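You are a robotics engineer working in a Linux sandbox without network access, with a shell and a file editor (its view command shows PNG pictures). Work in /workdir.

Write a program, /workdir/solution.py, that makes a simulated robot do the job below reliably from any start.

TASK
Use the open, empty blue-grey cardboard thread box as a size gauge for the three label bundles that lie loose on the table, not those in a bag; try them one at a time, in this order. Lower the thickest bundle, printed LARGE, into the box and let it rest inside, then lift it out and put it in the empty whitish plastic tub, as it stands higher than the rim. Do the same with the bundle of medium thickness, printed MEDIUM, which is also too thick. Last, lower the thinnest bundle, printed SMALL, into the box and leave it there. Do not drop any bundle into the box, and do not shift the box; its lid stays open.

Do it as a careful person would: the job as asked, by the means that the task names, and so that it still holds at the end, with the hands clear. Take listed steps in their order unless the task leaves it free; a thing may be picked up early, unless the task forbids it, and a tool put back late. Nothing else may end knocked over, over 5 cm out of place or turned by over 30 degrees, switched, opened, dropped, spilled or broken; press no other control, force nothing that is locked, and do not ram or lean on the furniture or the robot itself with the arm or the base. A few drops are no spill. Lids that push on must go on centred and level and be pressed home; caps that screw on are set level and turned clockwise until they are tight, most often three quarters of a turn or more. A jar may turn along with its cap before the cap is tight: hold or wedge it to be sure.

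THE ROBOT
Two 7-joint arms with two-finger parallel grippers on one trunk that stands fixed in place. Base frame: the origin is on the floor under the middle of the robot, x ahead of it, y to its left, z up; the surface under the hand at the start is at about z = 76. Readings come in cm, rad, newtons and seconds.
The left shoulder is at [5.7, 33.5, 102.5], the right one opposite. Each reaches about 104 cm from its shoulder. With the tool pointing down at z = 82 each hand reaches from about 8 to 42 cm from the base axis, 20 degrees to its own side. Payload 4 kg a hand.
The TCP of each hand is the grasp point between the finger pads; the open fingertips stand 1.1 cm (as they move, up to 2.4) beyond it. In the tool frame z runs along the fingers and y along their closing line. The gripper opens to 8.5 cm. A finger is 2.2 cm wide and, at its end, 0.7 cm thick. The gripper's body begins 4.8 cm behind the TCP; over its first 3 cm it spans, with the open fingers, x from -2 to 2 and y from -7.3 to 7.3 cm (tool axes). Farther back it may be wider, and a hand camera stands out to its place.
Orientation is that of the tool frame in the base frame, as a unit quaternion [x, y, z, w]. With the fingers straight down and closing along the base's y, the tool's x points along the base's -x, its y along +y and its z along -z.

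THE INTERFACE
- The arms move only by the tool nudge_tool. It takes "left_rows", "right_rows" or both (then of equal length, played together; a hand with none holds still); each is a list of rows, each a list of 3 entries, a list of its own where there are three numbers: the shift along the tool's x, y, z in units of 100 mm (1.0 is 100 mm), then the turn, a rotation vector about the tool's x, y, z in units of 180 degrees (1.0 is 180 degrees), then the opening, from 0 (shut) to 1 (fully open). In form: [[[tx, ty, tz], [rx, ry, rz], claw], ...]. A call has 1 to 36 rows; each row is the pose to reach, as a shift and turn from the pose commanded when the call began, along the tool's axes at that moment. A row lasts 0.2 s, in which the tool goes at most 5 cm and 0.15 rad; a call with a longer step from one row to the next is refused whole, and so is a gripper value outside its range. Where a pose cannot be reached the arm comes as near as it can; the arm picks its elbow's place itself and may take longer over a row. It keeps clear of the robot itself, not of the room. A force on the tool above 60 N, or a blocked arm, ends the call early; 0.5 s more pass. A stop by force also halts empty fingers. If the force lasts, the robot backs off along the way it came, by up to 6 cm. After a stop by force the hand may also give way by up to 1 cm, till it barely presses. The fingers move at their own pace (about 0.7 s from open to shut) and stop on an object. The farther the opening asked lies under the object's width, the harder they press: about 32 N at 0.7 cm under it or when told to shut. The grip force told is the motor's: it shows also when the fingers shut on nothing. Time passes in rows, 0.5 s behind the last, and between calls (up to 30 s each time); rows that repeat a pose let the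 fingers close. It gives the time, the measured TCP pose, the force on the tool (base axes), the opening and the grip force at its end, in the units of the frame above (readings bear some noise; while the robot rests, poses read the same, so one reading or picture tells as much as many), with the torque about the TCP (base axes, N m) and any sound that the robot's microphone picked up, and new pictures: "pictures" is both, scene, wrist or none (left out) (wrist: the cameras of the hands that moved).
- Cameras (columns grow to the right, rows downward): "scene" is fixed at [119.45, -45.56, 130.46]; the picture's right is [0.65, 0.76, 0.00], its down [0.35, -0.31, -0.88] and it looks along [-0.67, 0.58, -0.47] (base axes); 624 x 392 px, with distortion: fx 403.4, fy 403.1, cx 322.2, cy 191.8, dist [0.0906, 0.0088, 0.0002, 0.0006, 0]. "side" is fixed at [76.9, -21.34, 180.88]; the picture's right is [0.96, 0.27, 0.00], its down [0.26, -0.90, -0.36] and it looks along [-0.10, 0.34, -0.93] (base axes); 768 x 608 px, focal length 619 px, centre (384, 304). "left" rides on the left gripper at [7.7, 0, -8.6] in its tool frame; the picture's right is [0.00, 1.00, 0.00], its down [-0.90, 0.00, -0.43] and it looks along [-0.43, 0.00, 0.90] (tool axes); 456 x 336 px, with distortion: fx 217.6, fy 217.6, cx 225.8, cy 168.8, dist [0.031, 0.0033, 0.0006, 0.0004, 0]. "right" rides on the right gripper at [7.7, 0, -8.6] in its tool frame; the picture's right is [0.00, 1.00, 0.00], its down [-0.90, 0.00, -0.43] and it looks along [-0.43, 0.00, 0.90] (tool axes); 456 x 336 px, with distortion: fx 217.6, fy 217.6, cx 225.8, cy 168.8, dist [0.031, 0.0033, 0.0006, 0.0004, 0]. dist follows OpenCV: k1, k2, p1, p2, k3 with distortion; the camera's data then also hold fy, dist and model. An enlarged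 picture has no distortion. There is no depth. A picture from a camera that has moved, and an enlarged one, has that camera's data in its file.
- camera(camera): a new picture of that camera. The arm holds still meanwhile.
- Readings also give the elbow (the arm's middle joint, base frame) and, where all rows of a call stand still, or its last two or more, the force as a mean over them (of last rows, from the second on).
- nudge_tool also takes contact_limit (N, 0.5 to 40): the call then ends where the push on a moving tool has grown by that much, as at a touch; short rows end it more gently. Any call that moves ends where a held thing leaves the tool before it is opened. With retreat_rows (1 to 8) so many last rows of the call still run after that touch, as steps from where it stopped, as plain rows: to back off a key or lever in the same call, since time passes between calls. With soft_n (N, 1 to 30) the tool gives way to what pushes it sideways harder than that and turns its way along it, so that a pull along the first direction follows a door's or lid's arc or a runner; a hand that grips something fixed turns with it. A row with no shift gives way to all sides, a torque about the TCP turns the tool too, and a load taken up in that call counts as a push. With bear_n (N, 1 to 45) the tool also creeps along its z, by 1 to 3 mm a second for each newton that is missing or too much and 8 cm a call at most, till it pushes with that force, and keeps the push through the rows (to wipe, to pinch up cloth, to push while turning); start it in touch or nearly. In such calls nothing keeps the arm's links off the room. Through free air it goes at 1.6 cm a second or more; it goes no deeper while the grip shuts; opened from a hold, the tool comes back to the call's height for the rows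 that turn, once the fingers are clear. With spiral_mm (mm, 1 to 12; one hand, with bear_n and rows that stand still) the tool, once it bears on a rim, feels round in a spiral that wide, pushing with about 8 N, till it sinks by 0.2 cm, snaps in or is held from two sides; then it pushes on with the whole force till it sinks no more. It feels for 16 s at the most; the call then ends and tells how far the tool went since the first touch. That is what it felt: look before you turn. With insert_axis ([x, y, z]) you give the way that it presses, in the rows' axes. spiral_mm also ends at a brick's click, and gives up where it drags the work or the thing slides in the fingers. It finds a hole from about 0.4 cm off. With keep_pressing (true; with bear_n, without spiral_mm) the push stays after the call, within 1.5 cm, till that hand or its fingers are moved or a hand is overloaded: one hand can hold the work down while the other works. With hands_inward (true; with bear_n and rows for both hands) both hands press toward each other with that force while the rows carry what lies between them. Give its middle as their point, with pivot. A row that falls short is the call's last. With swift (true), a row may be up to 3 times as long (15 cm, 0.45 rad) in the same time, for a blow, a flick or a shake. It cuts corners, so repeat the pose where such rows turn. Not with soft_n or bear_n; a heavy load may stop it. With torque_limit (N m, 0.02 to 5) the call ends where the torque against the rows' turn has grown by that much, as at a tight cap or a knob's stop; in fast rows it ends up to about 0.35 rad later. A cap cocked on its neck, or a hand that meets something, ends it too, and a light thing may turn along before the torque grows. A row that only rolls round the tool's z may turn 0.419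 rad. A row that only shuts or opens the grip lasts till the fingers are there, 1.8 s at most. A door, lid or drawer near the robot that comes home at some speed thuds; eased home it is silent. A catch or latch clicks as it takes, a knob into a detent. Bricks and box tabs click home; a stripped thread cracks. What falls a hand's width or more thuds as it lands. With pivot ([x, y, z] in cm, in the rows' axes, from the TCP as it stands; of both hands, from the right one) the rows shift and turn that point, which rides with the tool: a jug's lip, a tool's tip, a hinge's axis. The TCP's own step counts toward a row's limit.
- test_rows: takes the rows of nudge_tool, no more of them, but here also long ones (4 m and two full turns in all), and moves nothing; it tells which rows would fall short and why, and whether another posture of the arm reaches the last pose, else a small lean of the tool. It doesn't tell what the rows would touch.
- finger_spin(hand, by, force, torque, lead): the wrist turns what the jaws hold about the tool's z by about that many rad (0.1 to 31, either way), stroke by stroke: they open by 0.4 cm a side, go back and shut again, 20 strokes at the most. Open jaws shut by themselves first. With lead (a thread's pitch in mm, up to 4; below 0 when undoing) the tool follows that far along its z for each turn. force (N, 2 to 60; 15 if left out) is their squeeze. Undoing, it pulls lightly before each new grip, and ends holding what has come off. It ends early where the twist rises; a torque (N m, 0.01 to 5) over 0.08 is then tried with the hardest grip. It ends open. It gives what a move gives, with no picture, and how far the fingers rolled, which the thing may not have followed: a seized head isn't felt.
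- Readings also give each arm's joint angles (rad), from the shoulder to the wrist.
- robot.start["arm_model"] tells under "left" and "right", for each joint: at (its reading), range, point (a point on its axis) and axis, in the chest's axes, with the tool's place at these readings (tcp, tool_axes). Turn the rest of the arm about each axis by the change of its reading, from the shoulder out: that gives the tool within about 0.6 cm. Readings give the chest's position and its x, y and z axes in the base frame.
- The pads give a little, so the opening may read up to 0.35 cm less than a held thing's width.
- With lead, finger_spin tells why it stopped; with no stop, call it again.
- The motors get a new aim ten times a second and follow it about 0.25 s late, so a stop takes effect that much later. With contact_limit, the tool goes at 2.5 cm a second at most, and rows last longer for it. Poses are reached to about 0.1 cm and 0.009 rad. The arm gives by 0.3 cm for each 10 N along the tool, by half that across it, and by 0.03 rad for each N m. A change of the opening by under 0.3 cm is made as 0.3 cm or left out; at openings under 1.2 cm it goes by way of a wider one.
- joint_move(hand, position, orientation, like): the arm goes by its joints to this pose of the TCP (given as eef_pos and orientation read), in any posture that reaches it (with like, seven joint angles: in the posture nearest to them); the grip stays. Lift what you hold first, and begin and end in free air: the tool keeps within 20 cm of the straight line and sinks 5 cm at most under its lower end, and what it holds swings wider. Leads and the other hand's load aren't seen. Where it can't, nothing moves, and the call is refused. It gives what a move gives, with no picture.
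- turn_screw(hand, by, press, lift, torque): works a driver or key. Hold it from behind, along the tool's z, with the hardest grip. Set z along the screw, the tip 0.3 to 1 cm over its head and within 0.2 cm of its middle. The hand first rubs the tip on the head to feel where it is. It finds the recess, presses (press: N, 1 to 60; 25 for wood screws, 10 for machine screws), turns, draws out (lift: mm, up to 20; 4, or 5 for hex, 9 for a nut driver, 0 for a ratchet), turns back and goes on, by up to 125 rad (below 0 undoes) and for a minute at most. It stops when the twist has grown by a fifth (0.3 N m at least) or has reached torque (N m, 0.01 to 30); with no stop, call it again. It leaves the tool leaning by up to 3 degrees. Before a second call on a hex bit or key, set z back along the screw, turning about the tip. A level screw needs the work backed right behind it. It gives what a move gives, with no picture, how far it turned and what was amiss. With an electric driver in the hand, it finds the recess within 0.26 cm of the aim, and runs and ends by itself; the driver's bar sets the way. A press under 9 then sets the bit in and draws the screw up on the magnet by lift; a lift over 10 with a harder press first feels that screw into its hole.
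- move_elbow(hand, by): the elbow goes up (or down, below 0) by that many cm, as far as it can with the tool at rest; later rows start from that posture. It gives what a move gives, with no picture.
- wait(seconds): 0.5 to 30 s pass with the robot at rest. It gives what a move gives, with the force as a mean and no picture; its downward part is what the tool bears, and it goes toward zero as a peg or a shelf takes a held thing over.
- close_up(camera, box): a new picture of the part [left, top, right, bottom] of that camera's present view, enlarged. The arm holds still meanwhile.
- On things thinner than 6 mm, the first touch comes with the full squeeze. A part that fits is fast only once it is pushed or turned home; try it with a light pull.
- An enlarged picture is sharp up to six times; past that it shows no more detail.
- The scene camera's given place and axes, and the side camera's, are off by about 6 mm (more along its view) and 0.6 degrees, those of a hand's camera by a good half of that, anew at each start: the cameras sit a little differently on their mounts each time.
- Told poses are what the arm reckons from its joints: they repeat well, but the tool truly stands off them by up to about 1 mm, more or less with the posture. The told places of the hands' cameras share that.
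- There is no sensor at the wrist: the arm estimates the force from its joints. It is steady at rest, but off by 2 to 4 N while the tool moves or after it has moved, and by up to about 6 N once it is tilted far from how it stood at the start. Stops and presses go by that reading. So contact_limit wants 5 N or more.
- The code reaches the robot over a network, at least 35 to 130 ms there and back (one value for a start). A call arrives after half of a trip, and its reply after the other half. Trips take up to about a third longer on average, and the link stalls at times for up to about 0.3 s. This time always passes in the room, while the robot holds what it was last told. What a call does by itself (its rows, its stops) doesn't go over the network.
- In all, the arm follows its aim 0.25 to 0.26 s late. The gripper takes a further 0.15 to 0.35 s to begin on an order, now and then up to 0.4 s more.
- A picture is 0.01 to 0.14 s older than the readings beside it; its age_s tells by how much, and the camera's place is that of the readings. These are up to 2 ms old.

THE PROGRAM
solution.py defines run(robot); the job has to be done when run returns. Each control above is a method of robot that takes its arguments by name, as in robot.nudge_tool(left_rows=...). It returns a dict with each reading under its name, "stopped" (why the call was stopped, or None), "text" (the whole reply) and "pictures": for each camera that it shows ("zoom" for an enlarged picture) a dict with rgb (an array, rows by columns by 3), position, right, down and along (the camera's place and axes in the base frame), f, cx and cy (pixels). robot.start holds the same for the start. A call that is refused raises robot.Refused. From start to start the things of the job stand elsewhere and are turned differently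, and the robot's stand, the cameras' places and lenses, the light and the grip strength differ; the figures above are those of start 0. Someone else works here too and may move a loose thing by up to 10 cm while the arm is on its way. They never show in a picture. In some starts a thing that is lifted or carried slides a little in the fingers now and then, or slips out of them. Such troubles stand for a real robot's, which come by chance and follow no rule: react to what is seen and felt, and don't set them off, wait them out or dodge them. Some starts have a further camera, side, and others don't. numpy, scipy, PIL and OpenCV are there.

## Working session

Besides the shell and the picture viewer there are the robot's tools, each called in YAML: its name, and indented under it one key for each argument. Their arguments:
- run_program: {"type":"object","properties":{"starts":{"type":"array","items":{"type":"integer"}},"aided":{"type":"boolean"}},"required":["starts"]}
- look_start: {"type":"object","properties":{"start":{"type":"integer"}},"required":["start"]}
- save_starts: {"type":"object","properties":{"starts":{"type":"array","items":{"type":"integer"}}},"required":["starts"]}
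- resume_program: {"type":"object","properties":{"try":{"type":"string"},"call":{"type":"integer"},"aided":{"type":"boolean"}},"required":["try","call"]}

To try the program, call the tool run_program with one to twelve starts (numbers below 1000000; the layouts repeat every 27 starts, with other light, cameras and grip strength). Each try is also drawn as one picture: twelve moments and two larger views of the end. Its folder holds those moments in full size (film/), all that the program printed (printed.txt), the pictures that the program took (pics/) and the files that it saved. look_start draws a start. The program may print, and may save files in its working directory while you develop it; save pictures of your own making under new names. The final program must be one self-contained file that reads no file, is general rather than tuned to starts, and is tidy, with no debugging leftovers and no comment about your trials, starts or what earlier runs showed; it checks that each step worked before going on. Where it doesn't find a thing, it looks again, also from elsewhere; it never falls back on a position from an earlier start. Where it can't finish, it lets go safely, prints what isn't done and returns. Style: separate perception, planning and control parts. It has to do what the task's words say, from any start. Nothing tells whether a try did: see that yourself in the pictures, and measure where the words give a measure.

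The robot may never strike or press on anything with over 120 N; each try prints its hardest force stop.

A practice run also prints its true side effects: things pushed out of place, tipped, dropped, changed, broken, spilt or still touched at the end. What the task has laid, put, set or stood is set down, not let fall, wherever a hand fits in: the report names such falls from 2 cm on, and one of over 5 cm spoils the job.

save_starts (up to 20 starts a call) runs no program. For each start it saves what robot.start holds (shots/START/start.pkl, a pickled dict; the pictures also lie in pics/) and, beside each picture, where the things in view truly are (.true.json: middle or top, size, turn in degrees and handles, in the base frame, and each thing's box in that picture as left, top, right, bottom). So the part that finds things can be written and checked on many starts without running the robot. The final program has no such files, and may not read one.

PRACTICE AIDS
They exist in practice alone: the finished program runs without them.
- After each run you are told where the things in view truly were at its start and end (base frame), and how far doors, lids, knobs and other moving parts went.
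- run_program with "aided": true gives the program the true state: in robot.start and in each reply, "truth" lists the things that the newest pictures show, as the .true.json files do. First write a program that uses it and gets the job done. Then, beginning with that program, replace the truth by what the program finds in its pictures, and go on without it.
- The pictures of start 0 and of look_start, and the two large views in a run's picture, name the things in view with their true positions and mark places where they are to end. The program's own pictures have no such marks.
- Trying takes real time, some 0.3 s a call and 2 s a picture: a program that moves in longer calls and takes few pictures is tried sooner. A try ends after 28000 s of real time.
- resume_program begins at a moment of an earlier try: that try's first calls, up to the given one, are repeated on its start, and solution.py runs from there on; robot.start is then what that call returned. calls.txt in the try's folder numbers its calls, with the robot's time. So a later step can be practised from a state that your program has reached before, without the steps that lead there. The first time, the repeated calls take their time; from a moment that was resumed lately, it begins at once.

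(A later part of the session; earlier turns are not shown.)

run_program:
  starts: [24,25,26,9,0,2,12,20]
  aided: true

```text
start 24: the program ran to its end; ended at 559 s after 337 calls; force stops 0; side effects: none; picture: runs/015_start24/film.png
truly, at the start (base frame, cm): bundle of 200 LARGE labels middle [81.0, -5.8, 77.6], turned -146.0 degrees; top thread box middle [81.6, -19.8, 82.4], turned -89.0 degrees; spare tub middle [76.9, 9.3, 81.9], turned -143.0 degrees; bundle of 150 MEDIUM labels middle [48.0, 21.3, 77.2], turned -74.0 degrees; bundle of 100 SMALL labels middle [50.6, -0.8, 76.8], turned 152.0 degrees; ribbon end of the tied rolls middle [37.5, -31.1, 83.7], its own corners [[42.2, -27.5, 82.7], [32.2, -29.4, 80.8], [31.7, -28.9, 84.2], [42.2, -27.5, 86.2]], 53% lying open; tied label rolls middle [36.7, -26.3, 81.6], turned -90.0 degrees; care label middle [50.6, -19.6, 78.1], its own corners [[47.7, -21.1, 77.5], [50.5, -22.9, 78.4], [53.5, -18.2, 78.6], [50.7, -16.3, 77.8]], 100% lying open; size label middle [49.4, -22.3, 78.1], its own corners [[46.5, -21.1, 77.1], [47.0, -24.5, 77.6], [52.3, -23.5, 79.0], [51.8, -20.1, 78.6]], 100% lying open; care label middle [49.9, -20.5, 77.9], its own corners [[49.2, -17.3, 77.5], [46.9, -19.8, 76.8], [50.6, -23.7, 78.4], [52.9, -21.2, 79.0]], 100% lying open; size label middle [51.8, -18.9, 78.2], its own corners [[48.9, -17.5, 77.3], [49.3, -21.0, 77.8], [54.7, -20.3, 79.0], [54.3, -16.8, 78.7]], 100% lying open; care label middle [52.2, -18.4, 78.0], its own corners [[55.2, -17.2, 78.5], [52.5, -15.1, 77.8], [49.1, -19.5, 77.6], [51.8, -21.7, 78.3]], 100% lying open; size label middle [49.8, -23.8, 78.3], its own corners [[51.2, -20.7, 78.3], [47.8, -21.4, 77.2], [48.5, -26.8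, 78.6], [51.8, -26.1, 79.4]], 100% lying open; care label middle [49.6, -18.7, 77.4], its own corners [[52.6, -17.6, 78.1], [50.1, -15.4, 77.3], [46.5, -19.8, 76.7], [49.1, -22.0, 77.5]], 100% lying open; size label middle [52.7, -24.8, 78.7], its own corners [[55.7, -26.1, 78.9], [55.1, -22.6, 78.4], [49.7, -23.7, 78.1], [50.3, -27.0, 78.8]], 100% lying open; care label middle [49.9, -26.4, 78.5], its own corners [[47.2, -28.0, 77.5], [49.8, -29.7, 78.8], [52.7, -24.9, 79.4], [49.9, -23.2, 78.0]], 100% lying open
truly, at the end (base frame, cm): bundle of 200 LARGE labels middle [77.4, 9.0, 78.0], turned 71.0 degrees; top thread box middle [81.8, -19.7, 82.4], turned -89.0 degrees; spare tub middle [76.9, 9.3, 81.9], turned -143.0 degrees; bundle of 150 MEDIUM labels middle [79.3, 11.1, 80.6], turned -46.0 degrees; bundle of 100 SMALL labels middle [81.7, -19.6, 82.4], turned 106.0 degrees; ribbon end of the tied rolls middle [37.5, -31.1, 83.7], its own corners [[42.2, -27.5, 82.7], [32.2, -29.4, 80.8], [31.7, -28.9, 84.2], [42.2, -27.5, 86.2]], 53% lying open; fourth label of the ribbon middle [48.1, -50.7, 80.9], its own corners [[45.9, -48.7, 80.1], [45.5, -52.2, 80.1], [50.3, -52.8, 80.3], [50.7, -49.3, 80.3]], 99% lying open; concrete weight middle [48.2, 36.1, 78.6], turned -90.0 degrees; label roll middle [48.1, -50.7, 78.7], turned -97.0 degrees; label tub middle [57.3, -44.2, 81.9], turned -90.0 degrees; tied label rolls middle [36.7, -26.3, 81.6], turned -90.0 degrees; care label middle [50.9, -32.8, 78.6], its own corners [[54.0, -32.1, 79.7], [51.5, -29.7, 79.5], [47.9, -33.5, 77.4], [50.4, -35.9, 77.7]], 100% lying open; brand label middle [48.3, -36.4, 77.1], its own corners [[45.2, -35.6, 76.3], [46.4, -38.9, 76.1], [51.4, -37.2, 77.9], [50.2, -33.9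, 78.2]], 100% lying open; brand label middle [46.8, -35.4, 76.8], its own corners [[48.6, -38.2, 76.9], [50.0, -35.1, 77.8], [45.1, -32.6, 76.7], [43.6, -35.7, 76.1]], 100% lying open; brand label middle [46.6, -35.7, 76.7], its own corners [[49.5, -37.0, 77.2], [48.9, -33.7, 77.8], [43.6, -34.3, 76.1], [44.1, -37.8, 76.0]], 100% lying open; third label of the ribbon middle [50.2, -51.0, 77.8], its own corners [[50.8, -49.3, 80.3], [50.3, -52.8, 80.3], [48.2, -52.5, 76.0], [48.7, -49.1, 76.0]], 54% lying open
truly, parts that move: top thread box lid turns from 0 (shut) to 150 (open) degrees: 150 at the start, 150 to 150 on the way, 150 at the end; middle thread box lid turns from 0 (shut) to 150 (open) degrees: -0 at the start, -0 to -0 on the way, -0 at the end; bottom thread box lid turns from 0 (shut) to 150 (open) degrees: -0 at the start, -0 to -0 on the way, -0 at the end
LARGE rests in the box, its top 1.1 cm above the rim
LARGE lies in the tub
DROPPED MEDIUM [47.9 21.3 79.2] call 180
MEDIUM has slipped out of the fingers
MEDIUM rests in the box, its top 0.4 cm above the rim
DROPPED MEDIUM [ 81.5 -19.6  86.9] call 262
MEDIUM has slipped out of the fingers
MEDIUM lies in the tub
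SMALL rests in the box, its top 0.4 cm below the rim
Done: LARGE and MEDIUM are in the tub, SMALL is in the box

start 25: the program ran to its end; ended at 583 s after 362 calls; force stops 0; side effects: none; picture: runs/015_start25/film.png
truly, at the start (base frame, cm): bundle of 200 LARGE labels middle [49.4, -1.2, 77.6], turned 114.0 degrees; top thread box middle [81.6, -19.7, 82.4], turned -89.0 degrees; spare tub middle [77.4, 13.9, 81.9], turned -113.0 degrees; bundle of 150 MEDIUM labels middle [39.8, 0.0, 77.2], turned -21.0 degrees; bundle of 100 SMALL labels middle [52.7, 10.6, 76.8], turned -38.0 degrees; ribbon end of the tied rolls middle [37.5, -31.1, 83.7], its own corners [[42.2, -27.5, 82.7], [32.2, -29.4, 80.8], [31.7, -28.9, 84.2], [42.2, -27.5, 86.2]], 53% lying open; tied label rolls middle [36.7, -26.3, 81.6], turned -90.0 degrees; care label middle [49.9, -26.4, 78.5], its own corners [[47.2, -28.0, 77.5], [49.8, -29.7, 78.8], [52.7, -24.9, 79.4], [49.9, -23.2, 78.0]], 100% lying open; care label middle [52.5, -27.7, 79.5], its own corners [[55.3, -25.9, 79.4], [52.1, -24.4, 79.4], [49.7, -29.4, 79.6], [52.9, -30.9, 79.7]], 100% lying open; size label middle [49.8, -23.8, 78.3], its own corners [[51.2, -20.7, 78.3], [47.8, -21.4, 77.2], [48.5, -26.8, 78.6], [51.8, -26.1, 79.4]], 100% lying open; size label middle [49.4, -22.3, 78.1], its own corners [[46.5, -21.0, 77.1], [47.0, -24.5, 77.6], [52.3, -23.5, 79.0], [51.8, -20.1, 78.6]], 100% lying open; size label middle [52.7, -24.8, 78.7], its own corners [[55.7, -26.0, 78.9], [55.1, -22.6, 78.4], [49.7, -23.7, 78.1], [50.3, -27.0, 78.8]], 100% lying open; care label middle [49.3, -29.1, 78.1], its own corners [[46.8, -27.2, 77.1], [46.6, -30.7, 77.0], [51.8, -31.0, 79.1], [52.1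, -27.5, 79.2]], 100% lying open; care label middle [49.9, -20.5, 77.9], its own corners [[49.2, -17.3, 77.5], [46.9, -19.8, 76.8], [50.6, -23.7, 78.4], [53.0, -21.2, 79.0]], 100% lying open; care label middle [52.6, -24.8, 78.6], its own corners [[51.4, -27.9, 78.9], [54.8, -27.1, 79.1], [53.7, -21.7, 78.2], [50.3, -22.5, 78.0]], 100% lying open; care label middle [50.6, -19.6, 78.1], its own corners [[47.7, -21.1, 77.5], [50.5, -22.9, 78.4], [53.5, -18.2, 78.6], [50.7, -16.3, 77.8]], 100% lying open
truly, at the end (base frame, cm): bundle of 200 LARGE labels middle [78.0, 13.9, 78.0], turned 72.0 degrees; top thread box middle [81.8, -19.7, 82.4], turned -89.0 degrees; spare tub middle [77.4, 13.9, 81.9], turned -112.0 degrees; bundle of 150 MEDIUM labels middle [78.1, 13.8, 80.8], turned -106.0 degrees; bundle of 100 SMALL labels middle [81.5, -19.8, 82.4], turned -74.0 degrees; ribbon end of the tied rolls middle [37.5, -31.1, 83.7], its own corners [[42.2, -27.5, 82.7], [32.2, -29.4, 80.8], [31.7, -28.9, 84.2], [42.2, -27.5, 86.2]], 53% lying open; fourth label of the ribbon middle [48.1, -50.7, 80.9], its own corners [[46.0, -48.7, 80.1], [45.5, -52.2, 80.1], [50.3, -52.8, 80.3], [50.8, -49.3, 80.3]], 99% lying open; concrete weight middle [48.2, 36.1, 78.6], turned -90.0 degrees; tied label rolls middle [36.7, -26.3, 81.6], turned -90.0 degrees; label roll middle [48.1, -50.7, 78.7], turned -97.0 degrees; label tub middle [57.3, -44.2, 81.9], turned -90.0 degrees; care label middle [50.9, -32.8, 78.6], its own corners [[54.0, -32.1, 79.7], [51.5, -29.7, 79.5], [48.0, -33.5, 77.4], [50.4, -35.9, 77.7]], 100% lying open; brand label middle [48.3, -36.4, 77.1], its own corners [[45.2, -35.6, 76.3], [46.4, -38.9, 76.1], [51.4, -37.1, 77.9], [50.2, -33.9, 78.2]], 100%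 lying open; brand label middle [46.8, -35.4, 76.8], its own corners [[48.6, -38.2, 76.9], [50.0, -35.1, 77.8], [45.1, -32.5, 76.7], [43.7, -35.7, 76.1]], 100% lying open; brand label middle [46.6, -35.7, 76.7], its own corners [[49.6, -37.0, 77.2], [48.9, -33.6, 77.8], [43.6, -34.3, 76.1], [44.1, -37.8, 76.0]], 100% lying open; single cut label middle [37.5, -45.0, 76.0], its own corners [[36.4, -41.9, 76.0], [34.2, -44.6, 76.0], [38.6, -48.1, 76.1], [40.8, -45.3, 76.0]], 100% lying open
truly, parts that move: top thread box lid turns from 0 (shut) to 150 (open) degrees: 150 at the start, 150 to 150 on the way, 150 at the end; middle thread box lid turns from 0 (shut) to 150 (open) degrees: -0 at the start, -0 to -0 on the way, -0 at the end; bottom thread box lid turns from 0 (shut) to 150 (open) degrees: -0 at the start, -0 to -0 on the way, -0 at the end
LARGE no longer lies where it was seen
LARGE rests in the box, its top 1.1 cm above the rim
LARGE lies in the tub
MEDIUM rests in the box, its top 0.3 cm above the rim
DROPPED MEDIUM [61.9 -2.9 80.3] call 253
MEDIUM has slipped out of the fingers
DROPPED MEDIUM [61.9 -2.8 81.3] call 275
MEDIUM has slipped out of the fingers
MEDIUM lies in the tub
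SMALL rests in the box, its top 0.4 cm below the rim
Done: LARGE and MEDIUM are in the tub, SMALL is in the box

start 26: the program ran to its end; ended at 533 s after 319 calls; force stops 0; side effects: none; picture: runs/015_start26/film.png
truly, at the start (base frame, cm): bundle of 200 LARGE labels middle [58.0, 16.6, 77.6], turned 59.0 degrees; top thread box middle [76.6, -14.8, 82.4], turned -89.0 degrees; spare tub middle [83.8, 28.7, 81.9], turned -177.0 degrees; bundle of 150 MEDIUM labels middle [49.4, 18.1, 77.2], turned -128.0 degrees; bundle of 100 SMALL labels middle [33.4, 13.4, 76.8], turned 62.0 degrees; size label middle [46.8, -13.9, 78.2], its own corners [[43.9, -12.5, 77.3], [44.3, -16.0, 77.8], [49.7, -15.3, 79.0], [49.3, -11.8, 78.7]], 100% lying open; care label middle [45.6, -14.6, 78.1], its own corners [[42.7, -16.1, 77.5], [45.5, -17.9, 78.4], [48.5, -13.2, 78.6], [45.7, -11.3, 77.8]], 100% lying open; care label middle [47.2, -13.4, 78.0], its own corners [[50.2, -12.2, 78.5], [47.5, -10.1, 77.8], [44.1, -14.5, 77.6], [46.8, -16.6, 78.3]], 100% lying open; care label middle [44.9, -15.5, 77.9], its own corners [[44.2, -12.3, 77.5], [41.9, -14.8, 76.8], [45.6, -18.7, 78.4], [47.9, -16.2, 79.0]], 100% lying open; size label middle [44.4, -17.3, 78.1], its own corners [[41.5, -16.0, 77.1], [42.0, -19.5, 77.6], [47.3, -18.5, 79.0], [46.8, -15.1, 78.6]], 100% lying open; size label middle [47.7, -19.8, 78.7], its own corners [[50.7, -21.1, 78.9], [50.1, -17.6, 78.4], [44.7, -18.7, 78.1], [45.3, -22.0, 78.8]], 100% lying open; size label middle [44.8, -18.8, 78.3], its own corners [[46.2, -15.7, 78.3], [42.8, -16.4, 77.2], [43.5, -21.8, 78.6], [46.8, -21.1, 79.4]], 100% lying open; care label middle [47.5, -19.8, 78.6], its own corners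 [[46.4, -22.9, 78.9], [49.8, -22.1, 79.1], [48.7, -16.7, 78.2], [45.3, -17.5, 78.0]], 100% lying open; care label middle [44.6, -13.7, 77.4], its own corners [[47.6, -12.6, 78.1], [45.1, -10.4, 77.3], [41.5, -14.8, 76.7], [44.1, -17.0, 77.5]], 100% lying open; brand label middle [50.6, -18.9, 78.8], its own corners [[47.9, -17.0, 78.4], [47.7, -20.4, 79.2], [53.3, -20.8, 79.0], [53.5, -17.4, 78.4]], 100% lying open; care label middle [47.5, -22.7, 79.5], its own corners [[50.3, -20.9, 79.4], [47.1, -19.4, 79.4], [44.7, -24.4, 79.6], [47.9, -25.9, 79.7]], 100% lying open
truly, at the end (base frame, cm): bundle of 200 LARGE labels middle [84.9, 28.6, 78.0], turned -93.0 degrees; top thread box middle [76.7, -14.7, 82.4], turned -88.0 degrees; spare tub middle [83.8, 28.7, 81.9], turned -177.0 degrees; bundle of 150 MEDIUM labels middle [85.6, 28.7, 80.8], turned -93.0 degrees; bundle of 100 SMALL labels middle [76.5, -14.6, 82.4], turned -89.0 degrees; fourth label of the ribbon middle [43.1, -45.7, 80.9], its own corners [[41.0, -43.7, 80.1], [40.5, -47.2, 80.1], [45.3, -47.8, 80.3], [45.7, -44.3, 80.3]], 99% lying open; label tub middle [52.3, -39.2, 81.9], turned -90.0 degrees; label roll middle [43.1, -45.7, 78.7], turned -97.0 degrees; concrete weight middle [43.2, 41.1, 78.6], turned -90.0 degrees; ribbon end of the tied rolls middle [32.5, -26.1, 83.7], its own corners [[37.2, -22.5, 82.7], [27.2, -24.4, 80.8], [26.7, -23.9, 84.2], [37.2, -22.5, 86.2]], 53% lying open; third label of the ribbon middle [45.2, -46.0, 77.8], its own corners [[45.8, -44.3, 80.3], [45.4, -47.8, 80.3], [43.2, -47.5, 76.0], [43.7, -44.1, 76.0]], 54% lying open; second label of the ribbon middle [40.6, -45.4, 76.0], its own corners [[43.6, -44.1, 76.0], [43.2, -47.5, 76.0], [37.6, -46.8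, 76.0], [38.0, -43.4, 76.0]], 100% lying open; size label middle [49.7, -40.1, 76.5], its own corners [[50.2, -36.9, 76.6], [47.0, -38.2, 76.5], [49.2, -43.4, 76.5], [52.4, -42.0, 76.5]], 100% lying open; care label middle [45.9, -27.8, 78.6], its own corners [[49.0, -27.1, 79.7], [46.5, -24.7, 79.5], [42.9, -28.5, 77.4], [45.4, -30.9, 77.7]], 100% lying open; brand label middle [43.3, -31.4, 77.1], its own corners [[40.2, -30.6, 76.3], [41.4, -33.9, 76.1], [46.4, -32.1, 77.9], [45.2, -28.9, 78.2]], 100% lying open; size label middle [48.1, -30.2, 78.0], its own corners [[45.0, -31.2, 77.6], [47.8, -33.0, 76.4], [51.2, -29.1, 78.3], [48.5, -27.4, 79.9]], 100% lying open
truly, parts that move: top thread box lid turns from 0 (shut) to 150 (open) degrees: 150 at the start, 150 to 150 on the way, 150 at the end; middle thread box lid turns from 0 (shut) to 150 (open) degrees: -0 at the start, -0 to -0 on the way, -0 at the end; bottom thread box lid turns from 0 (shut) to 150 (open) degrees: -0 at the start, -0 to -0 on the way, -0 at the end
LARGE rests in the box, its top 1.1 cm above the rim
DROPPED LARGE [ 76.5 -14.5  87. ] call 82
LARGE has slipped out of the fingers
DROPPED LARGE [70.4 -7.3 87.7] call 103
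LARGE has slipped out of the fingers
LARGE lies in the tub
MEDIUM rests in the box, its top 0.3 cm above the rim
MEDIUM lies in the tub
the fingers stopped at 2.5 cm, not on SMALL
SMALL rests in the box, its top 0.4 cm below the rim
Done: LARGE and MEDIUM are in the tub, SMALL is in the box

start 9: the program ran to its end; ended at 585 s after 338 calls; force stops 0; side effects: none; picture: runs/015_start9/film.png
truly, at the start (base frame, cm): bundle of 200 LARGE labels middle [34.1, -6.0, 77.6], turned 31.0 degrees; top thread box middle [76.6, -19.8, 82.4], turned -89.0 degrees; spare tub middle [73.1, 6.6, 81.9], turned -46.0 degrees; bundle of 150 MEDIUM labels middle [47.6, 22.4, 77.2], turned -90.0 degrees; bundle of 100 SMALL labels middle [51.1, 10.2, 76.8], turned 12.0 degrees; ribbon end of the tied rolls middle [32.5, -31.1, 83.7], its own corners [[37.2, -27.5, 82.7], [27.2, -29.4, 80.8], [26.7, -28.9, 84.2], [37.2, -27.5, 86.2]], 53% lying open; tied label rolls middle [31.7, -26.3, 81.6], turned -90.0 degrees; concrete weight middle [43.2, 36.1, 78.6], turned -90.0 degrees; care label middle [45.6, -19.6, 78.1], its own corners [[42.7, -21.1, 77.5], [45.5, -22.9, 78.4], [48.5, -18.2, 78.6], [45.7, -16.3, 77.8]], 100% lying open; size label middle [46.8, -18.9, 78.2], its own corners [[43.9, -17.5, 77.3], [44.3, -21.0, 77.8], [49.7, -20.3, 79.0], [49.3, -16.8, 78.7]], 100% lying open; care label middle [44.9, -20.5, 77.9], its own corners [[44.2, -17.3, 77.5], [41.9, -19.8, 76.8], [45.6, -23.7, 78.4], [47.9, -21.2, 79.0]], 100% lying open; care label middle [47.2, -18.4, 78.0], its own corners [[50.2, -17.2, 78.5], [47.5, -15.1, 77.8], [44.1, -19.5, 77.6], [46.8, -21.6, 78.3]], 100% lying open; size label middle [44.4, -22.3, 78.1], its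 own corners [[41.5, -21.0, 77.1], [42.0, -24.5, 77.6], [47.3, -23.5, 79.0], [46.8, -20.1, 78.6]], 100% lying open; care label middle [44.6, -18.7, 77.4], its own corners [[47.6, -17.6, 78.1], [45.1, -15.4, 77.3], [41.5, -19.8, 76.7], [44.1, -22.0, 77.5]], 100% lying open; size label middle [44.8, -23.8, 78.3], its own corners [[46.2, -20.7, 78.3], [42.8, -21.4, 77.2], [43.5, -26.8, 78.6], [46.8, -26.1, 79.4]], 100% lying open; care label middle [46.5, -16.9, 76.9], its own corners [[47.7, -19.8, 78.0], [49.7, -17.2, 76.8], [45.2, -13.9, 76.1], [43.2, -16.6, 77.0]], 100% lying open
truly, at the end (base frame, cm): bundle of 200 LARGE labels middle [73.6, 6.8, 78.0], turned 121.0 degrees; top thread box middle [76.7, -19.8, 82.4], turned -88.0 degrees; spare tub middle [73.1, 6.6, 81.9], turned -46.0 degrees; bundle of 150 MEDIUM labels middle [74.2, 7.2, 80.8], turned -59.0 degrees; bundle of 100 SMALL labels middle [76.6, -19.8, 82.4], turned -74.0 degrees; ribbon end of the tied rolls middle [32.5, -31.1, 83.7], its own corners [[37.2, -27.5, 82.7], [27.2, -29.4, 80.8], [26.7, -28.9, 84.2], [37.2, -27.5, 86.2]], 53% lying open; fourth label of the ribbon middle [43.1, -50.7, 80.9], its own corners [[40.9, -48.7, 80.1], [40.5, -52.2, 80.1], [45.3, -52.8, 80.3], [45.7, -49.3, 80.3]], 99% lying open; label tub middle [52.3, -44.2, 81.9], turned -90.0 degrees; concrete weight middle [43.2, 36.1, 78.6], turned -90.0 degrees; label roll middle [43.1, -50.7, 78.7], turned -97.0 degrees; care label middle [45.9, -32.9, 78.6], its own corners [[48.9, -32.1, 79.7], [46.4, -29.7, 79.4], [42.9, -33.6, 77.4], [45.4, -36.0, 77.7]], 100% lying open; size label middle [48.1, -35.2, 77.9], its own corners [[44.9, -36.2, 77.6], [47.6, -38.1, 76.5], [51.2, -34.2, 78.1], [48.6, -32.5,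 79.8]], 100% lying open; brand label middle [43.0, -36.6, 77.0], its own corners [[39.8, -35.8, 76.3], [41.0, -39.1, 76.1], [46.1, -37.4, 77.8], [44.9, -34.1, 78.1]], 100% lying open; third label of the ribbon middle [45.2, -51.0, 77.8], its own corners [[45.8, -49.3, 80.3], [45.3, -52.8, 80.3], [43.2, -52.5, 76.0], [43.7, -49.1, 76.0]], 54% lying open; brand label middle [41.7, -35.5, 76.8], its own corners [[43.4, -38.3, 76.8], [44.8, -35.3, 77.8], [40.0, -32.6, 76.7], [38.5, -35.7, 76.1]], 100% lying open; care label middle [49.4, -29.0, 79.4], its own corners [[51.1, -26.2, 79.1], [47.6, -26.3, 79.3], [47.7, -31.8, 79.8], [51.2, -31.8, 79.5]], 100% lying open
truly, parts that move: middle thread box lid turns from 0 (shut) to 150 (open) degrees: -0 at the start, -0 to -0 on the way, -0 at the end; top thread box lid turns from 0 (shut) to 150 (open) degrees: 150 at the start, 150 to 150 on the way, 150 at the end; bottom thread box lid turns from 0 (shut) to 150 (open) degrees: -0 at the start, -0 to -0 on the way, -0 at the end
DROPPED LARGE [34.  -6.1 80.5] call 60
LARGE has slipped out of the fingers
DROPPED LARGE [ 68.2 -17.   93. ] call 84
LARGE has slipped out of the fingers
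LARGE rests in the box, its top 1.1 cm above the rim
LARGE lies in the tub
MEDIUM rests in the box, its top 0.3 cm above the rim
MEDIUM lies in the tub
SMALL rests in the box, its top 0.5 cm below the rim
Done: LARGE and MEDIUM are in the tub, SMALL is in the box

start 0: the program ran to its end; ended at 547 s after 328 calls; force stops 0; side effects: none; picture: runs/015_start0/film.png
truly, at the start (base frame, cm): bundle of 200 LARGE labels middle [71.9, 5.9, 77.6], turned -98.0 degrees; top thread box middle [81.6, -14.8, 82.4], turned -89.0 degrees; spare tub middle [81.1, 24.9, 81.9], turned 3.0 degrees; bundle of 150 MEDIUM labels middle [36.2, 3.1, 77.2], turned -80.0 degrees; bundle of 100 SMALL labels middle [43.3, 24.1, 76.8], turned -144.0 degrees; ribbon end of the tied rolls middle [37.5, -26.1, 83.7], its own corners [[42.2, -22.5, 82.7], [32.2, -24.4, 80.8], [31.7, -23.9, 84.2], [42.2, -22.5, 86.2]], 53% lying open; tied label rolls middle [36.7, -21.3, 81.6], turned -90.0 degrees; care label middle [52.5, -22.7, 79.5], its own corners [[55.3, -20.9, 79.4], [52.1, -19.4, 79.4], [49.7, -24.4, 79.6], [52.9, -25.9, 79.7]], 100% lying open; care label middle [49.9, -21.4, 78.5], its own corners [[47.2, -23.0, 77.5], [49.8, -24.7, 78.8], [52.7, -19.9, 79.4], [49.9, -18.2, 78.0]], 100% lying open; size label middle [49.8, -18.8, 78.3], its own corners [[51.2, -15.7, 78.3], [47.8, -16.4, 77.2], [48.5, -21.8, 78.6], [51.8, -21.1, 79.4]], 100% lying open; size label middle [49.4, -17.3, 78.1], its own corners [[46.5, -16.1, 77.1], [47.0, -19.5, 77.6], [52.3, -18.5, 79.0], [51.8, -15.1, 78.6]], 100% lying open; size label middle [52.7, -19.8, 78.7], its own corners [[55.7, -21.1, 78.9], [55.1, -17.6, 78.4], [49.7, -18.7, 78.1], [50.3, -22.0, 78.8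]], 100% lying open; care label middle [52.5, -19.8, 78.6], its own corners [[51.4, -22.9, 78.9], [54.8, -22.1, 79.1], [53.7, -16.7, 78.2], [50.3, -17.5, 78.0]], 100% lying open; care label middle [49.3, -24.1, 78.1], its own corners [[46.8, -22.2, 77.1], [46.6, -25.7, 77.0], [51.8, -26.0, 79.1], [52.1, -22.5, 79.2]], 100% lying open; care label middle [49.9, -15.5, 77.9], its own corners [[49.2, -12.3, 77.5], [46.9, -14.8, 76.8], [50.6, -18.7, 78.4], [52.9, -16.2, 79.0]], 100% lying open; care label middle [50.6, -14.6, 78.1], its own corners [[47.7, -16.1, 77.5], [50.5, -17.9, 78.4], [53.5, -13.2, 78.6], [50.7, -11.3, 77.8]], 100% lying open
truly, at the end (base frame, cm): bundle of 200 LARGE labels middle [81.1, 24.9, 78.0], turned -99.0 degrees; top thread box middle [81.8, -14.7, 82.4], turned -89.0 degrees; spare tub middle [81.1, 24.9, 81.9], turned 3.0 degrees; bundle of 150 MEDIUM labels middle [82.3, 24.8, 80.8], turned -96.0 degrees; bundle of 100 SMALL labels middle [81.6, -14.7, 82.4], turned 107.0 degrees; fourth label of the ribbon middle [48.1, -45.7, 80.9], its own corners [[46.0, -43.7, 80.1], [45.5, -47.2, 80.1], [50.3, -47.8, 80.3], [50.7, -44.3, 80.3]], 99% lying open; ribbon end of the tied rolls middle [37.5, -26.1, 83.7], its own corners [[42.2, -22.5, 82.7], [32.2, -24.4, 80.8], [31.7, -23.9, 84.2], [42.2, -22.5, 86.2]], 53% lying open; concrete weight middle [48.2, 41.1, 78.6], turned -90.0 degrees; label roll middle [48.1, -45.7, 78.7], turned -97.0 degrees; label tub middle [57.3, -39.2, 81.9], turned -90.0 degrees; third label of the ribbon middle [50.2, -46.0, 77.8], its own corners [[50.8, -44.3, 80.3], [50.4, -47.8, 80.3], [48.2, -47.5, 76.0], [48.7, -44.1, 76.0]], 54% lying open; end label of the ribbon middle [40.0, -44.7, 76.0], its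 own corners [[43.0, -43.4, 76.0], [42.6, -46.8, 76.0], [37.0, -46.1, 76.0], [37.4, -42.7, 76.0]], 100% lying open; single cut label middle [37.5, -40.0, 76.0], its own corners [[36.4, -36.9, 76.0], [34.2, -39.6, 76.0], [38.6, -43.1, 76.1], [40.8, -40.3, 76.0]], 100% lying open; second label of the ribbon middle [45.6, -45.4, 76.0], its own corners [[48.6, -44.1, 76.0], [48.2, -47.5, 76.0], [42.6, -46.8, 76.0], [43.0, -43.4, 76.0]], 100% lying open; brand label middle [48.3, -31.4, 77.1], its own corners [[45.2, -30.6, 76.3], [46.4, -33.9, 76.1], [51.4, -32.2, 77.9], [50.2, -28.9, 78.2]], 100% lying open; care label middle [50.9, -27.8, 78.6], its own corners [[54.0, -27.1, 79.7], [51.5, -24.7, 79.5], [47.9, -28.5, 77.4], [50.4, -30.9, 77.7]], 100% lying open
truly, parts that move: top thread box lid turns from 0 (shut) to 150 (open) degrees: 150 at the start, 150 to 150 on the way, 150 at the end; middle thread box lid turns from 0 (shut) to 150 (open) degrees: -0 at the start, -0 to -0 on the way, -0 at the end; bottom thread box lid turns from 0 (shut) to 150 (open) degrees: -0 at the start, -0 to -0 on the way, -0 at the end
DROPPED LARGE [75.8 -3.4 91.6] call 70
LARGE has slipped out of the fingers
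DROPPED LARGE [75.7 -3.4 87.8] call 92
LARGE has slipped out of the fingers
LARGE rests in the box, its top 1.1 cm above the rim
LARGE lies in the tub
MEDIUM rests in the box, its top 0.3 cm above the rim
MEDIUM lies in the tub
SMALL rests in the box, its top 0.5 cm below the rim
Done: LARGE and MEDIUM are in the tub, SMALL is in the box

start 2: the program ran to its end; ended at 484 s after 306 calls; force stops 0; side effects: none; picture: runs/015_start2/film.png
truly, at the start (base frame, cm): bundle of 200 LARGE labels middle [51.2, -0.3, 77.6], turned -81.0 degrees; top thread box middle [76.6, -19.8, 82.4], turned -89.0 degrees; spare tub middle [59.0, 15.6, 81.9], turned 179.0 degrees; bundle of 150 MEDIUM labels middle [55.6, -7.8, 77.2], turned 45.0 degrees; bundle of 100 SMALL labels middle [36.3, -3.7, 76.8], turned 85.0 degrees; ribbon end of the tied rolls middle [32.5, -31.1, 83.7], its own corners [[37.2, -27.5, 82.7], [27.2, -29.4, 80.8], [26.7, -28.9, 84.2], [37.2, -27.5, 86.2]], 53% lying open; tied label rolls middle [31.7, -26.3, 81.6], turned -90.0 degrees; care label middle [47.5, -27.7, 79.5], its own corners [[50.3, -25.9, 79.4], [47.1, -24.4, 79.4], [44.7, -29.4, 79.6], [47.9, -30.9, 79.7]], 100% lying open; size label middle [44.4, -22.3, 78.1], its own corners [[41.5, -21.0, 77.1], [42.0, -24.5, 77.6], [47.3, -23.5, 79.0], [46.8, -20.1, 78.6]], 100% lying open; size label middle [44.8, -23.8, 78.3], its own corners [[46.2, -20.7, 78.3], [42.8, -21.4, 77.2], [43.5, -26.8, 78.6], [46.8, -26.1, 79.4]], 100% lying open; size label middle [47.7, -24.8, 78.7], its own corners [[50.7, -26.1, 78.9], [50.1, -22.6, 78.4], [44.7, -23.7, 78.1], [45.3, -27.0, 78.8]], 100% lying open; care label middle [44.9, -26.4, 78.5], its own corners [[42.2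, -28.0, 77.5], [44.8, -29.7, 78.8], [47.7, -24.9, 79.4], [44.9, -23.2, 78.0]], 100% lying open; care label middle [45.6, -19.6, 78.1], its own corners [[42.7, -21.1, 77.5], [45.5, -22.9, 78.4], [48.5, -18.2, 78.6], [45.7, -16.3, 77.8]], 100% lying open; care label middle [47.5, -24.8, 78.6], its own corners [[46.4, -27.9, 78.9], [49.8, -27.1, 79.1], [48.7, -21.7, 78.2], [45.3, -22.5, 78.0]], 100% lying open; care label middle [44.9, -20.5, 77.9], its own corners [[44.2, -17.3, 77.5], [41.9, -19.8, 76.8], [45.6, -23.7, 78.4], [47.9, -21.2, 79.0]], 100% lying open; size label middle [46.8, -18.9, 78.2], its own corners [[43.9, -17.5, 77.3], [44.3, -21.0, 77.8], [49.7, -20.3, 79.0], [49.3, -16.8, 78.7]], 100% lying open
truly, at the end (base frame, cm): bundle of 200 LARGE labels middle [59.4, 16.0, 78.0], turned -46.0 degrees; top thread box middle [76.9, -19.7, 82.4], turned -88.0 degrees; spare tub middle [59.0, 15.6, 81.9], turned 179.0 degrees; bundle of 150 MEDIUM labels middle [59.8, 16.4, 80.8], turned 133.0 degrees; bundle of 100 SMALL labels middle [76.6, -19.6, 82.4], turned 106.0 degrees; ribbon end of the tied rolls middle [32.5, -31.1, 83.7], its own corners [[37.2, -27.5, 82.7], [27.2, -29.4, 80.8], [26.7, -28.9, 84.2], [37.2, -27.5, 86.2]], 53% lying open; fourth label of the ribbon middle [43.1, -50.7, 80.9], its own corners [[40.9, -48.7, 80.1], [40.5, -52.2, 80.1], [45.3, -52.8, 80.3], [45.7, -49.3, 80.3]], 99% lying open; label tub middle [52.3, -44.2, 81.9], turned -90.0 degrees; concrete weight middle [43.2, 36.1, 78.6], turned -90.0 degrees; label roll middle [43.1, -50.7, 78.7], turned -97.0 degrees; care label middle [45.9, -32.8, 78.6], its own corners [[49.0, -32.1, 79.7], [46.5, -29.7, 79.5], [42.9, -33.5, 77.4], [45.4, -35.9, 77.7]], 100% lying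 open; size label middle [48.1, -35.2, 78.0], its own corners [[45.0, -36.2, 77.6], [47.8, -38.0, 76.4], [51.2, -34.1, 78.3], [48.5, -32.4, 79.9]], 100% lying open; brand label middle [43.3, -36.4, 77.1], its own corners [[40.2, -35.6, 76.3], [41.4, -38.9, 76.1], [46.4, -37.1, 77.9], [45.2, -33.9, 78.2]], 100% lying open; third label of the ribbon middle [45.2, -51.0, 77.8], its own corners [[45.8, -49.3, 80.3], [45.3, -52.8, 80.3], [43.2, -52.5, 76.0], [43.7, -49.1, 76.0]], 54% lying open; brand label middle [41.8, -35.4, 76.8], its own corners [[43.6, -38.2, 76.9], [45.0, -35.1, 77.8], [40.1, -32.6, 76.7], [38.6, -35.7, 76.1]], 100% lying open; care label middle [49.4, -29.1, 79.4], its own corners [[51.0, -26.2, 79.1], [47.5, -26.3, 79.3], [47.7, -31.9, 79.8], [51.2, -31.8, 79.5]], 100% lying open
truly, parts that move: middle thread box lid turns from 0 (shut) to 150 (open) degrees: -0 at the start, -0 to -0 on the way, -0 at the end; top thread box lid turns from 0 (shut) to 150 (open) degrees: 150 at the start, 150 to 150 on the way, 150 at the end; bottom thread box lid turns from 0 (shut) to 150 (open) degrees: -0 at the start, -0 to -0 on the way, -0 at the end
LARGE no longer lies where it was seen
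DROPPED LARGE [60.7  2.  85.8] call 95
LARGE has slipped out of the fingers
LARGE rests in the box, its top 1.2 cm above the rim
LARGE lies in the tub
DROPPED MEDIUM [55.6 -7.8 78.8] call 188
MEDIUM touched something too early
MEDIUM rests in the box, its top 0.3 cm above the rim
MEDIUM lies in the tub
SMALL rests in the box, its top 0.5 cm below the rim
Done: LARGE and MEDIUM are in the tub, SMALL is in the box

start 12: the program ran to its end; ended at 487 s after 281 calls; force stops 0; side effects: none; picture: runs/015_start12/film.png
truly, at the start (base frame, cm): bundle of 200 LARGE labels middle [75.6, 4.9, 77.6], turned -20.0 degrees; top thread box middle [76.6, -14.7, 82.4], turned -89.0 degrees; spare tub middle [61.3, 4.2, 81.9], turned -178.0 degrees; bundle of 150 MEDIUM labels middle [33.0, -5.9, 77.2], turned -161.0 degrees; bundle of 100 SMALL labels middle [36.5, 13.9, 76.8], turned -95.0 degrees; ribbon end of the tied rolls middle [32.5, -26.1, 83.7], its own corners [[37.2, -22.5, 82.7], [27.2, -24.4, 80.8], [26.7, -23.9, 84.2], [37.2, -22.5, 86.2]], 53% lying open; tied label rolls middle [31.7, -21.3, 81.6], turned -90.0 degrees; concrete weight middle [43.2, 41.1, 78.6], turned -90.0 degrees; size label middle [44.4, -17.3, 78.1], its own corners [[41.5, -16.0, 77.1], [42.0, -19.5, 77.6], [47.3, -18.5, 79.0], [46.8, -15.1, 78.6]], 100% lying open; care label middle [45.6, -14.6, 78.1], its own corners [[42.7, -16.1, 77.5], [45.5, -17.9, 78.4], [48.5, -13.2, 78.6], [45.7, -11.3, 77.8]], 100% lying open; size label middle [44.8, -18.8, 78.3], its own corners [[46.2, -15.7, 78.3], [42.8, -16.4, 77.2], [43.5, -21.8, 78.6], [46.8, -21.1, 79.4]], 100% lying open; care label middle [44.9, -15.5, 77.9], its own corners [[44.2, -12.3, 77.5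], [41.9, -14.8, 76.8], [45.6, -18.7, 78.4], [48.0, -16.2, 79.0]], 100% lying open; care label middle [44.9, -21.4, 78.5], its own corners [[42.2, -23.0, 77.5], [44.8, -24.7, 78.8], [47.7, -19.9, 79.4], [44.9, -18.2, 78.0]], 100% lying open; size label middle [46.8, -13.9, 78.2], its own corners [[43.9, -12.5, 77.3], [44.3, -16.0, 77.8], [49.7, -15.3, 79.0], [49.3, -11.8, 78.7]], 100% lying open; care label middle [47.5, -22.7, 79.5], its own corners [[50.3, -20.9, 79.4], [47.1, -19.4, 79.4], [44.7, -24.4, 79.6], [47.9, -25.9, 79.7]], 100% lying open; size label middle [47.7, -19.8, 78.7], its own corners [[50.7, -21.0, 78.9], [50.1, -17.6, 78.4], [44.7, -18.7, 78.1], [45.3, -22.0, 78.8]], 100% lying open
truly, at the end (base frame, cm): bundle of 200 LARGE labels middle [60.9, 4.0, 78.0], turned -57.0 degrees; top thread box middle [76.7, -14.7, 82.4], turned -88.0 degrees; spare tub middle [61.3, 4.2, 81.9], turned -178.0 degrees; bundle of 150 MEDIUM labels middle [61.3, 4.2, 80.8], turned 125.0 degrees; bundle of 100 SMALL labels middle [76.6, -14.4, 82.4], turned 92.0 degrees; fourth label of the ribbon middle [43.1, -45.7, 80.9], its own corners [[41.0, -43.7, 80.1], [40.5, -47.2, 80.1], [45.3, -47.8, 80.3], [45.8, -44.3, 80.3]], 99% lying open; label tub middle [52.3, -39.2, 81.9], turned -90.0 degrees; concrete weight middle [43.2, 41.1, 78.6], turned -90.0 degrees; label roll middle [43.1, -45.7, 78.7], turned -97.0 degrees; ribbon end of the tied rolls middle [32.5, -26.1, 83.7], its own corners [[37.2, -22.5, 82.7], [27.2, -24.4, 80.8], [26.7, -23.9, 84.2], [37.2, -22.5, 86.2]], 53% lying open; third label of the ribbon middle [45.2, -46.0, 77.8], its own corners [[45.8, -44.3, 80.3], [45.4, -47.8, 80.3], [43.2, -47.5, 76.0], [43.7, -44.1, 76.0]], 54% lying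 open; second label of the ribbon middle [40.6, -45.4, 76.0], its own corners [[43.6, -44.1, 76.0], [43.2, -47.5, 76.0], [37.6, -46.8, 76.0], [38.1, -43.4, 76.0]], 100% lying open; size label middle [49.7, -40.1, 76.5], its own corners [[50.2, -36.9, 76.6], [47.0, -38.2, 76.5], [49.2, -43.4, 76.5], [52.4, -42.0, 76.5]], 100% lying open; care label middle [45.9, -27.8, 78.6], its own corners [[49.0, -27.1, 79.7], [46.5, -24.7, 79.5], [43.0, -28.5, 77.4], [45.4, -30.9, 77.7]], 100% lying open; brand label middle [43.3, -31.4, 77.1], its own corners [[40.2, -30.6, 76.3], [41.4, -33.9, 76.1], [46.4, -32.1, 77.9], [45.2, -28.9, 78.2]], 100% lying open; size label middle [48.1, -30.1, 78.0], its own corners [[45.0, -31.2, 77.6], [47.8, -33.0, 76.4], [51.2, -29.0, 78.3], [48.5, -27.4, 79.9]], 100% lying open
truly, parts that move: top thread box lid turns from 0 (shut) to 150 (open) degrees: 150 at the start, 150 to 150 on the way, 150 at the end; middle thread box lid turns from 0 (shut) to 150 (open) degrees: -0 at the start, -0 to -0 on the way, -0 at the end; bottom thread box lid turns from 0 (shut) to 150 (open) degrees: -0 at the start, -0 to -0 on the way, -0 at the end
LARGE rests in the box, its top 1.1 cm above the rim
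LARGE lies in the tub
MEDIUM rests in the box, its top 0.3 cm above the rim
MEDIUM lies in the tub
SMALL no longer lies where it was seen
SMALL rests in the box, its top 0.5 cm below the rim
Done: LARGE and MEDIUM are in the tub, SMALL is in the box

start 20: the program ran to its end; ended at 625 s after 387 calls; force stops 0; side effects: none; picture: runs/015_start20/film.png
truly, at the start (base frame, cm): bundle of 200 LARGE labels middle [54.7, 9.9, 77.6], turned 159.0 degrees; top thread box middle [76.6, -19.8, 82.4], turned -89.0 degrees; spare tub middle [76.4, 3.1, 81.9], turned -81.0 degrees; bundle of 150 MEDIUM labels middle [62.1, -1.7, 77.2], turned -59.0 degrees; bundle of 100 SMALL labels middle [35.3, 7.5, 76.8], turned 72.0 degrees; ribbon end of the tied rolls middle [32.5, -31.1, 83.7], its own corners [[37.2, -27.5, 82.7], [27.2, -29.4, 80.8], [26.7, -28.9, 84.2], [37.2, -27.5, 86.2]], 53% lying open; care label middle [45.6, -19.6, 78.1], its own corners [[42.7, -21.1, 77.5], [45.5, -22.9, 78.4], [48.5, -18.2, 78.6], [45.7, -16.3, 77.8]], 100% lying open; size label middle [46.8, -18.9, 78.2], its own corners [[43.9, -17.5, 77.3], [44.3, -21.0, 77.8], [49.7, -20.3, 79.0], [49.3, -16.8, 78.7]], 100% lying open; care label middle [47.2, -18.4, 78.0], its own corners [[50.2, -17.2, 78.5], [47.5, -15.1, 77.8], [44.1, -19.5, 77.6], [46.8, -21.6, 78.3]], 100% lying open; tied label rolls middle [31.7, -26.3, 81.6], turned -90.0 degrees; care label middle [44.9, -20.5, 77.9], its own corners [[44.2, -17.3, 77.5], [41.9, -19.8, 76.8], [45.6, -23.7, 78.4], [47.9, -21.2, 79.0]], 100% lying open; size label middle [44.4, -22.3, 78.1], its own corners [[41.5, -21.0, 77.1], [42.0, -24.5, 77.6], [47.3, -23.5, 79.0], [46.8, -20.1, 78.6]], 100% lying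 open; size label middle [44.8, -23.8, 78.3], its own corners [[46.2, -20.7, 78.3], [42.8, -21.4, 77.2], [43.5, -26.8, 78.6], [46.8, -26.1, 79.4]], 100% lying open; size label middle [47.7, -24.8, 78.7], its own corners [[50.7, -26.1, 78.9], [50.1, -22.6, 78.4], [44.7, -23.7, 78.1], [45.3, -27.0, 78.8]], 100% lying open; care label middle [44.6, -18.7, 77.4], its own corners [[47.6, -17.6, 78.1], [45.1, -15.4, 77.3], [41.5, -19.8, 76.7], [44.1, -22.0, 77.5]], 100% lying open; care label middle [47.5, -24.8, 78.6], its own corners [[46.4, -27.9, 78.9], [49.8, -27.1, 79.1], [48.7, -21.7, 78.2], [45.3, -22.5, 78.0]], 100% lying open
truly, at the end (base frame, cm): bundle of 200 LARGE labels middle [76.8, 6.2, 78.0], turned 172.0 degrees; top thread box middle [76.8, -19.7, 82.4], turned -88.0 degrees; spare tub middle [76.3, 3.2, 81.9], turned -81.0 degrees; bundle of 150 MEDIUM labels middle [78.6, 0.9, 78.1], turned -139.0 degrees; bundle of 100 SMALL labels middle [76.6, -19.8, 82.4], turned -88.0 degrees; ribbon end of the tied rolls middle [32.5, -31.1, 83.7], its own corners [[37.2, -27.5, 82.7], [27.2, -29.4, 80.8], [26.7, -28.9, 84.2], [37.2, -27.5, 86.2]], 53% lying open; fourth label of the ribbon middle [43.1, -50.7, 80.9], its own corners [[40.9, -48.7, 80.1], [40.5, -52.2, 80.1], [45.3, -52.8, 80.3], [45.7, -49.3, 80.3]], 99% lying open; label tub middle [52.3, -44.2, 81.9], turned -90.0 degrees; concrete weight middle [43.2, 36.1, 78.6], turned -90.0 degrees; label roll middle [43.1, -50.7, 78.7], turned -97.0 degrees; care label middle [45.9, -32.8, 78.6], its own corners [[49.0, -32.1, 79.7], [46.5, -29.7, 79.5], [42.9, -33.5, 77.4], [45.4, -35.9, 77.7]], 100% lying open; size label middle [48.1, -35.2, 78.0], its own corners [[45.0, -36.2, 77.6], [47.8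, -38.0, 76.4], [51.2, -34.1, 78.3], [48.5, -32.4, 79.9]], 100% lying open; brand label middle [43.3, -36.4, 77.1], its own corners [[40.2, -35.6, 76.3], [41.4, -38.9, 76.1], [46.4, -37.1, 77.9], [45.2, -33.9, 78.2]], 100% lying open; third label of the ribbon middle [45.2, -51.0, 77.8], its own corners [[45.8, -49.3, 80.3], [45.3, -52.8, 80.3], [43.2, -52.5, 76.0], [43.7, -49.1, 76.0]], 54% lying open; brand label middle [41.8, -35.4, 76.8], its own corners [[43.6, -38.2, 76.9], [45.0, -35.1, 77.8], [40.1, -32.6, 76.7], [38.6, -35.7, 76.1]], 100% lying open; care label middle [49.4, -29.1, 79.4], its own corners [[51.0, -26.2, 79.1], [47.5, -26.3, 79.3], [47.7, -31.9, 79.8], [51.2, -31.8, 79.5]], 100% lying open
truly, parts that move: middle thread box lid turns from 0 (shut) to 150 (open) degrees: -0 at the start, -0 to -0 on the way, -0 at the end; top thread box lid turns from 0 (shut) to 150 (open) degrees: 150 at the start, 150 to 150 on the way, 150 at the end; bottom thread box lid turns from 0 (shut) to 150 (open) degrees: -0 at the start, -0 to -0 on the way, -0 at the end
LARGE rests in the box, its top 1.1 cm above the rim
DROPPED LARGE [74.  -2.6 94. ] call 97
LARGE has slipped out of the fingers
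LARGE lies in the tub
MEDIUM rests in the box, its top 0.3 cm above the rim
MEDIUM lies in the tub
DROPPED SMALL [35.3  7.4 89.3] call 344
SMALL has slipped out of the fingers
SMALL rests in the box, its top 0.5 cm below the rim
Done: LARGE and MEDIUM are in the tub, SMALL is in the box
```

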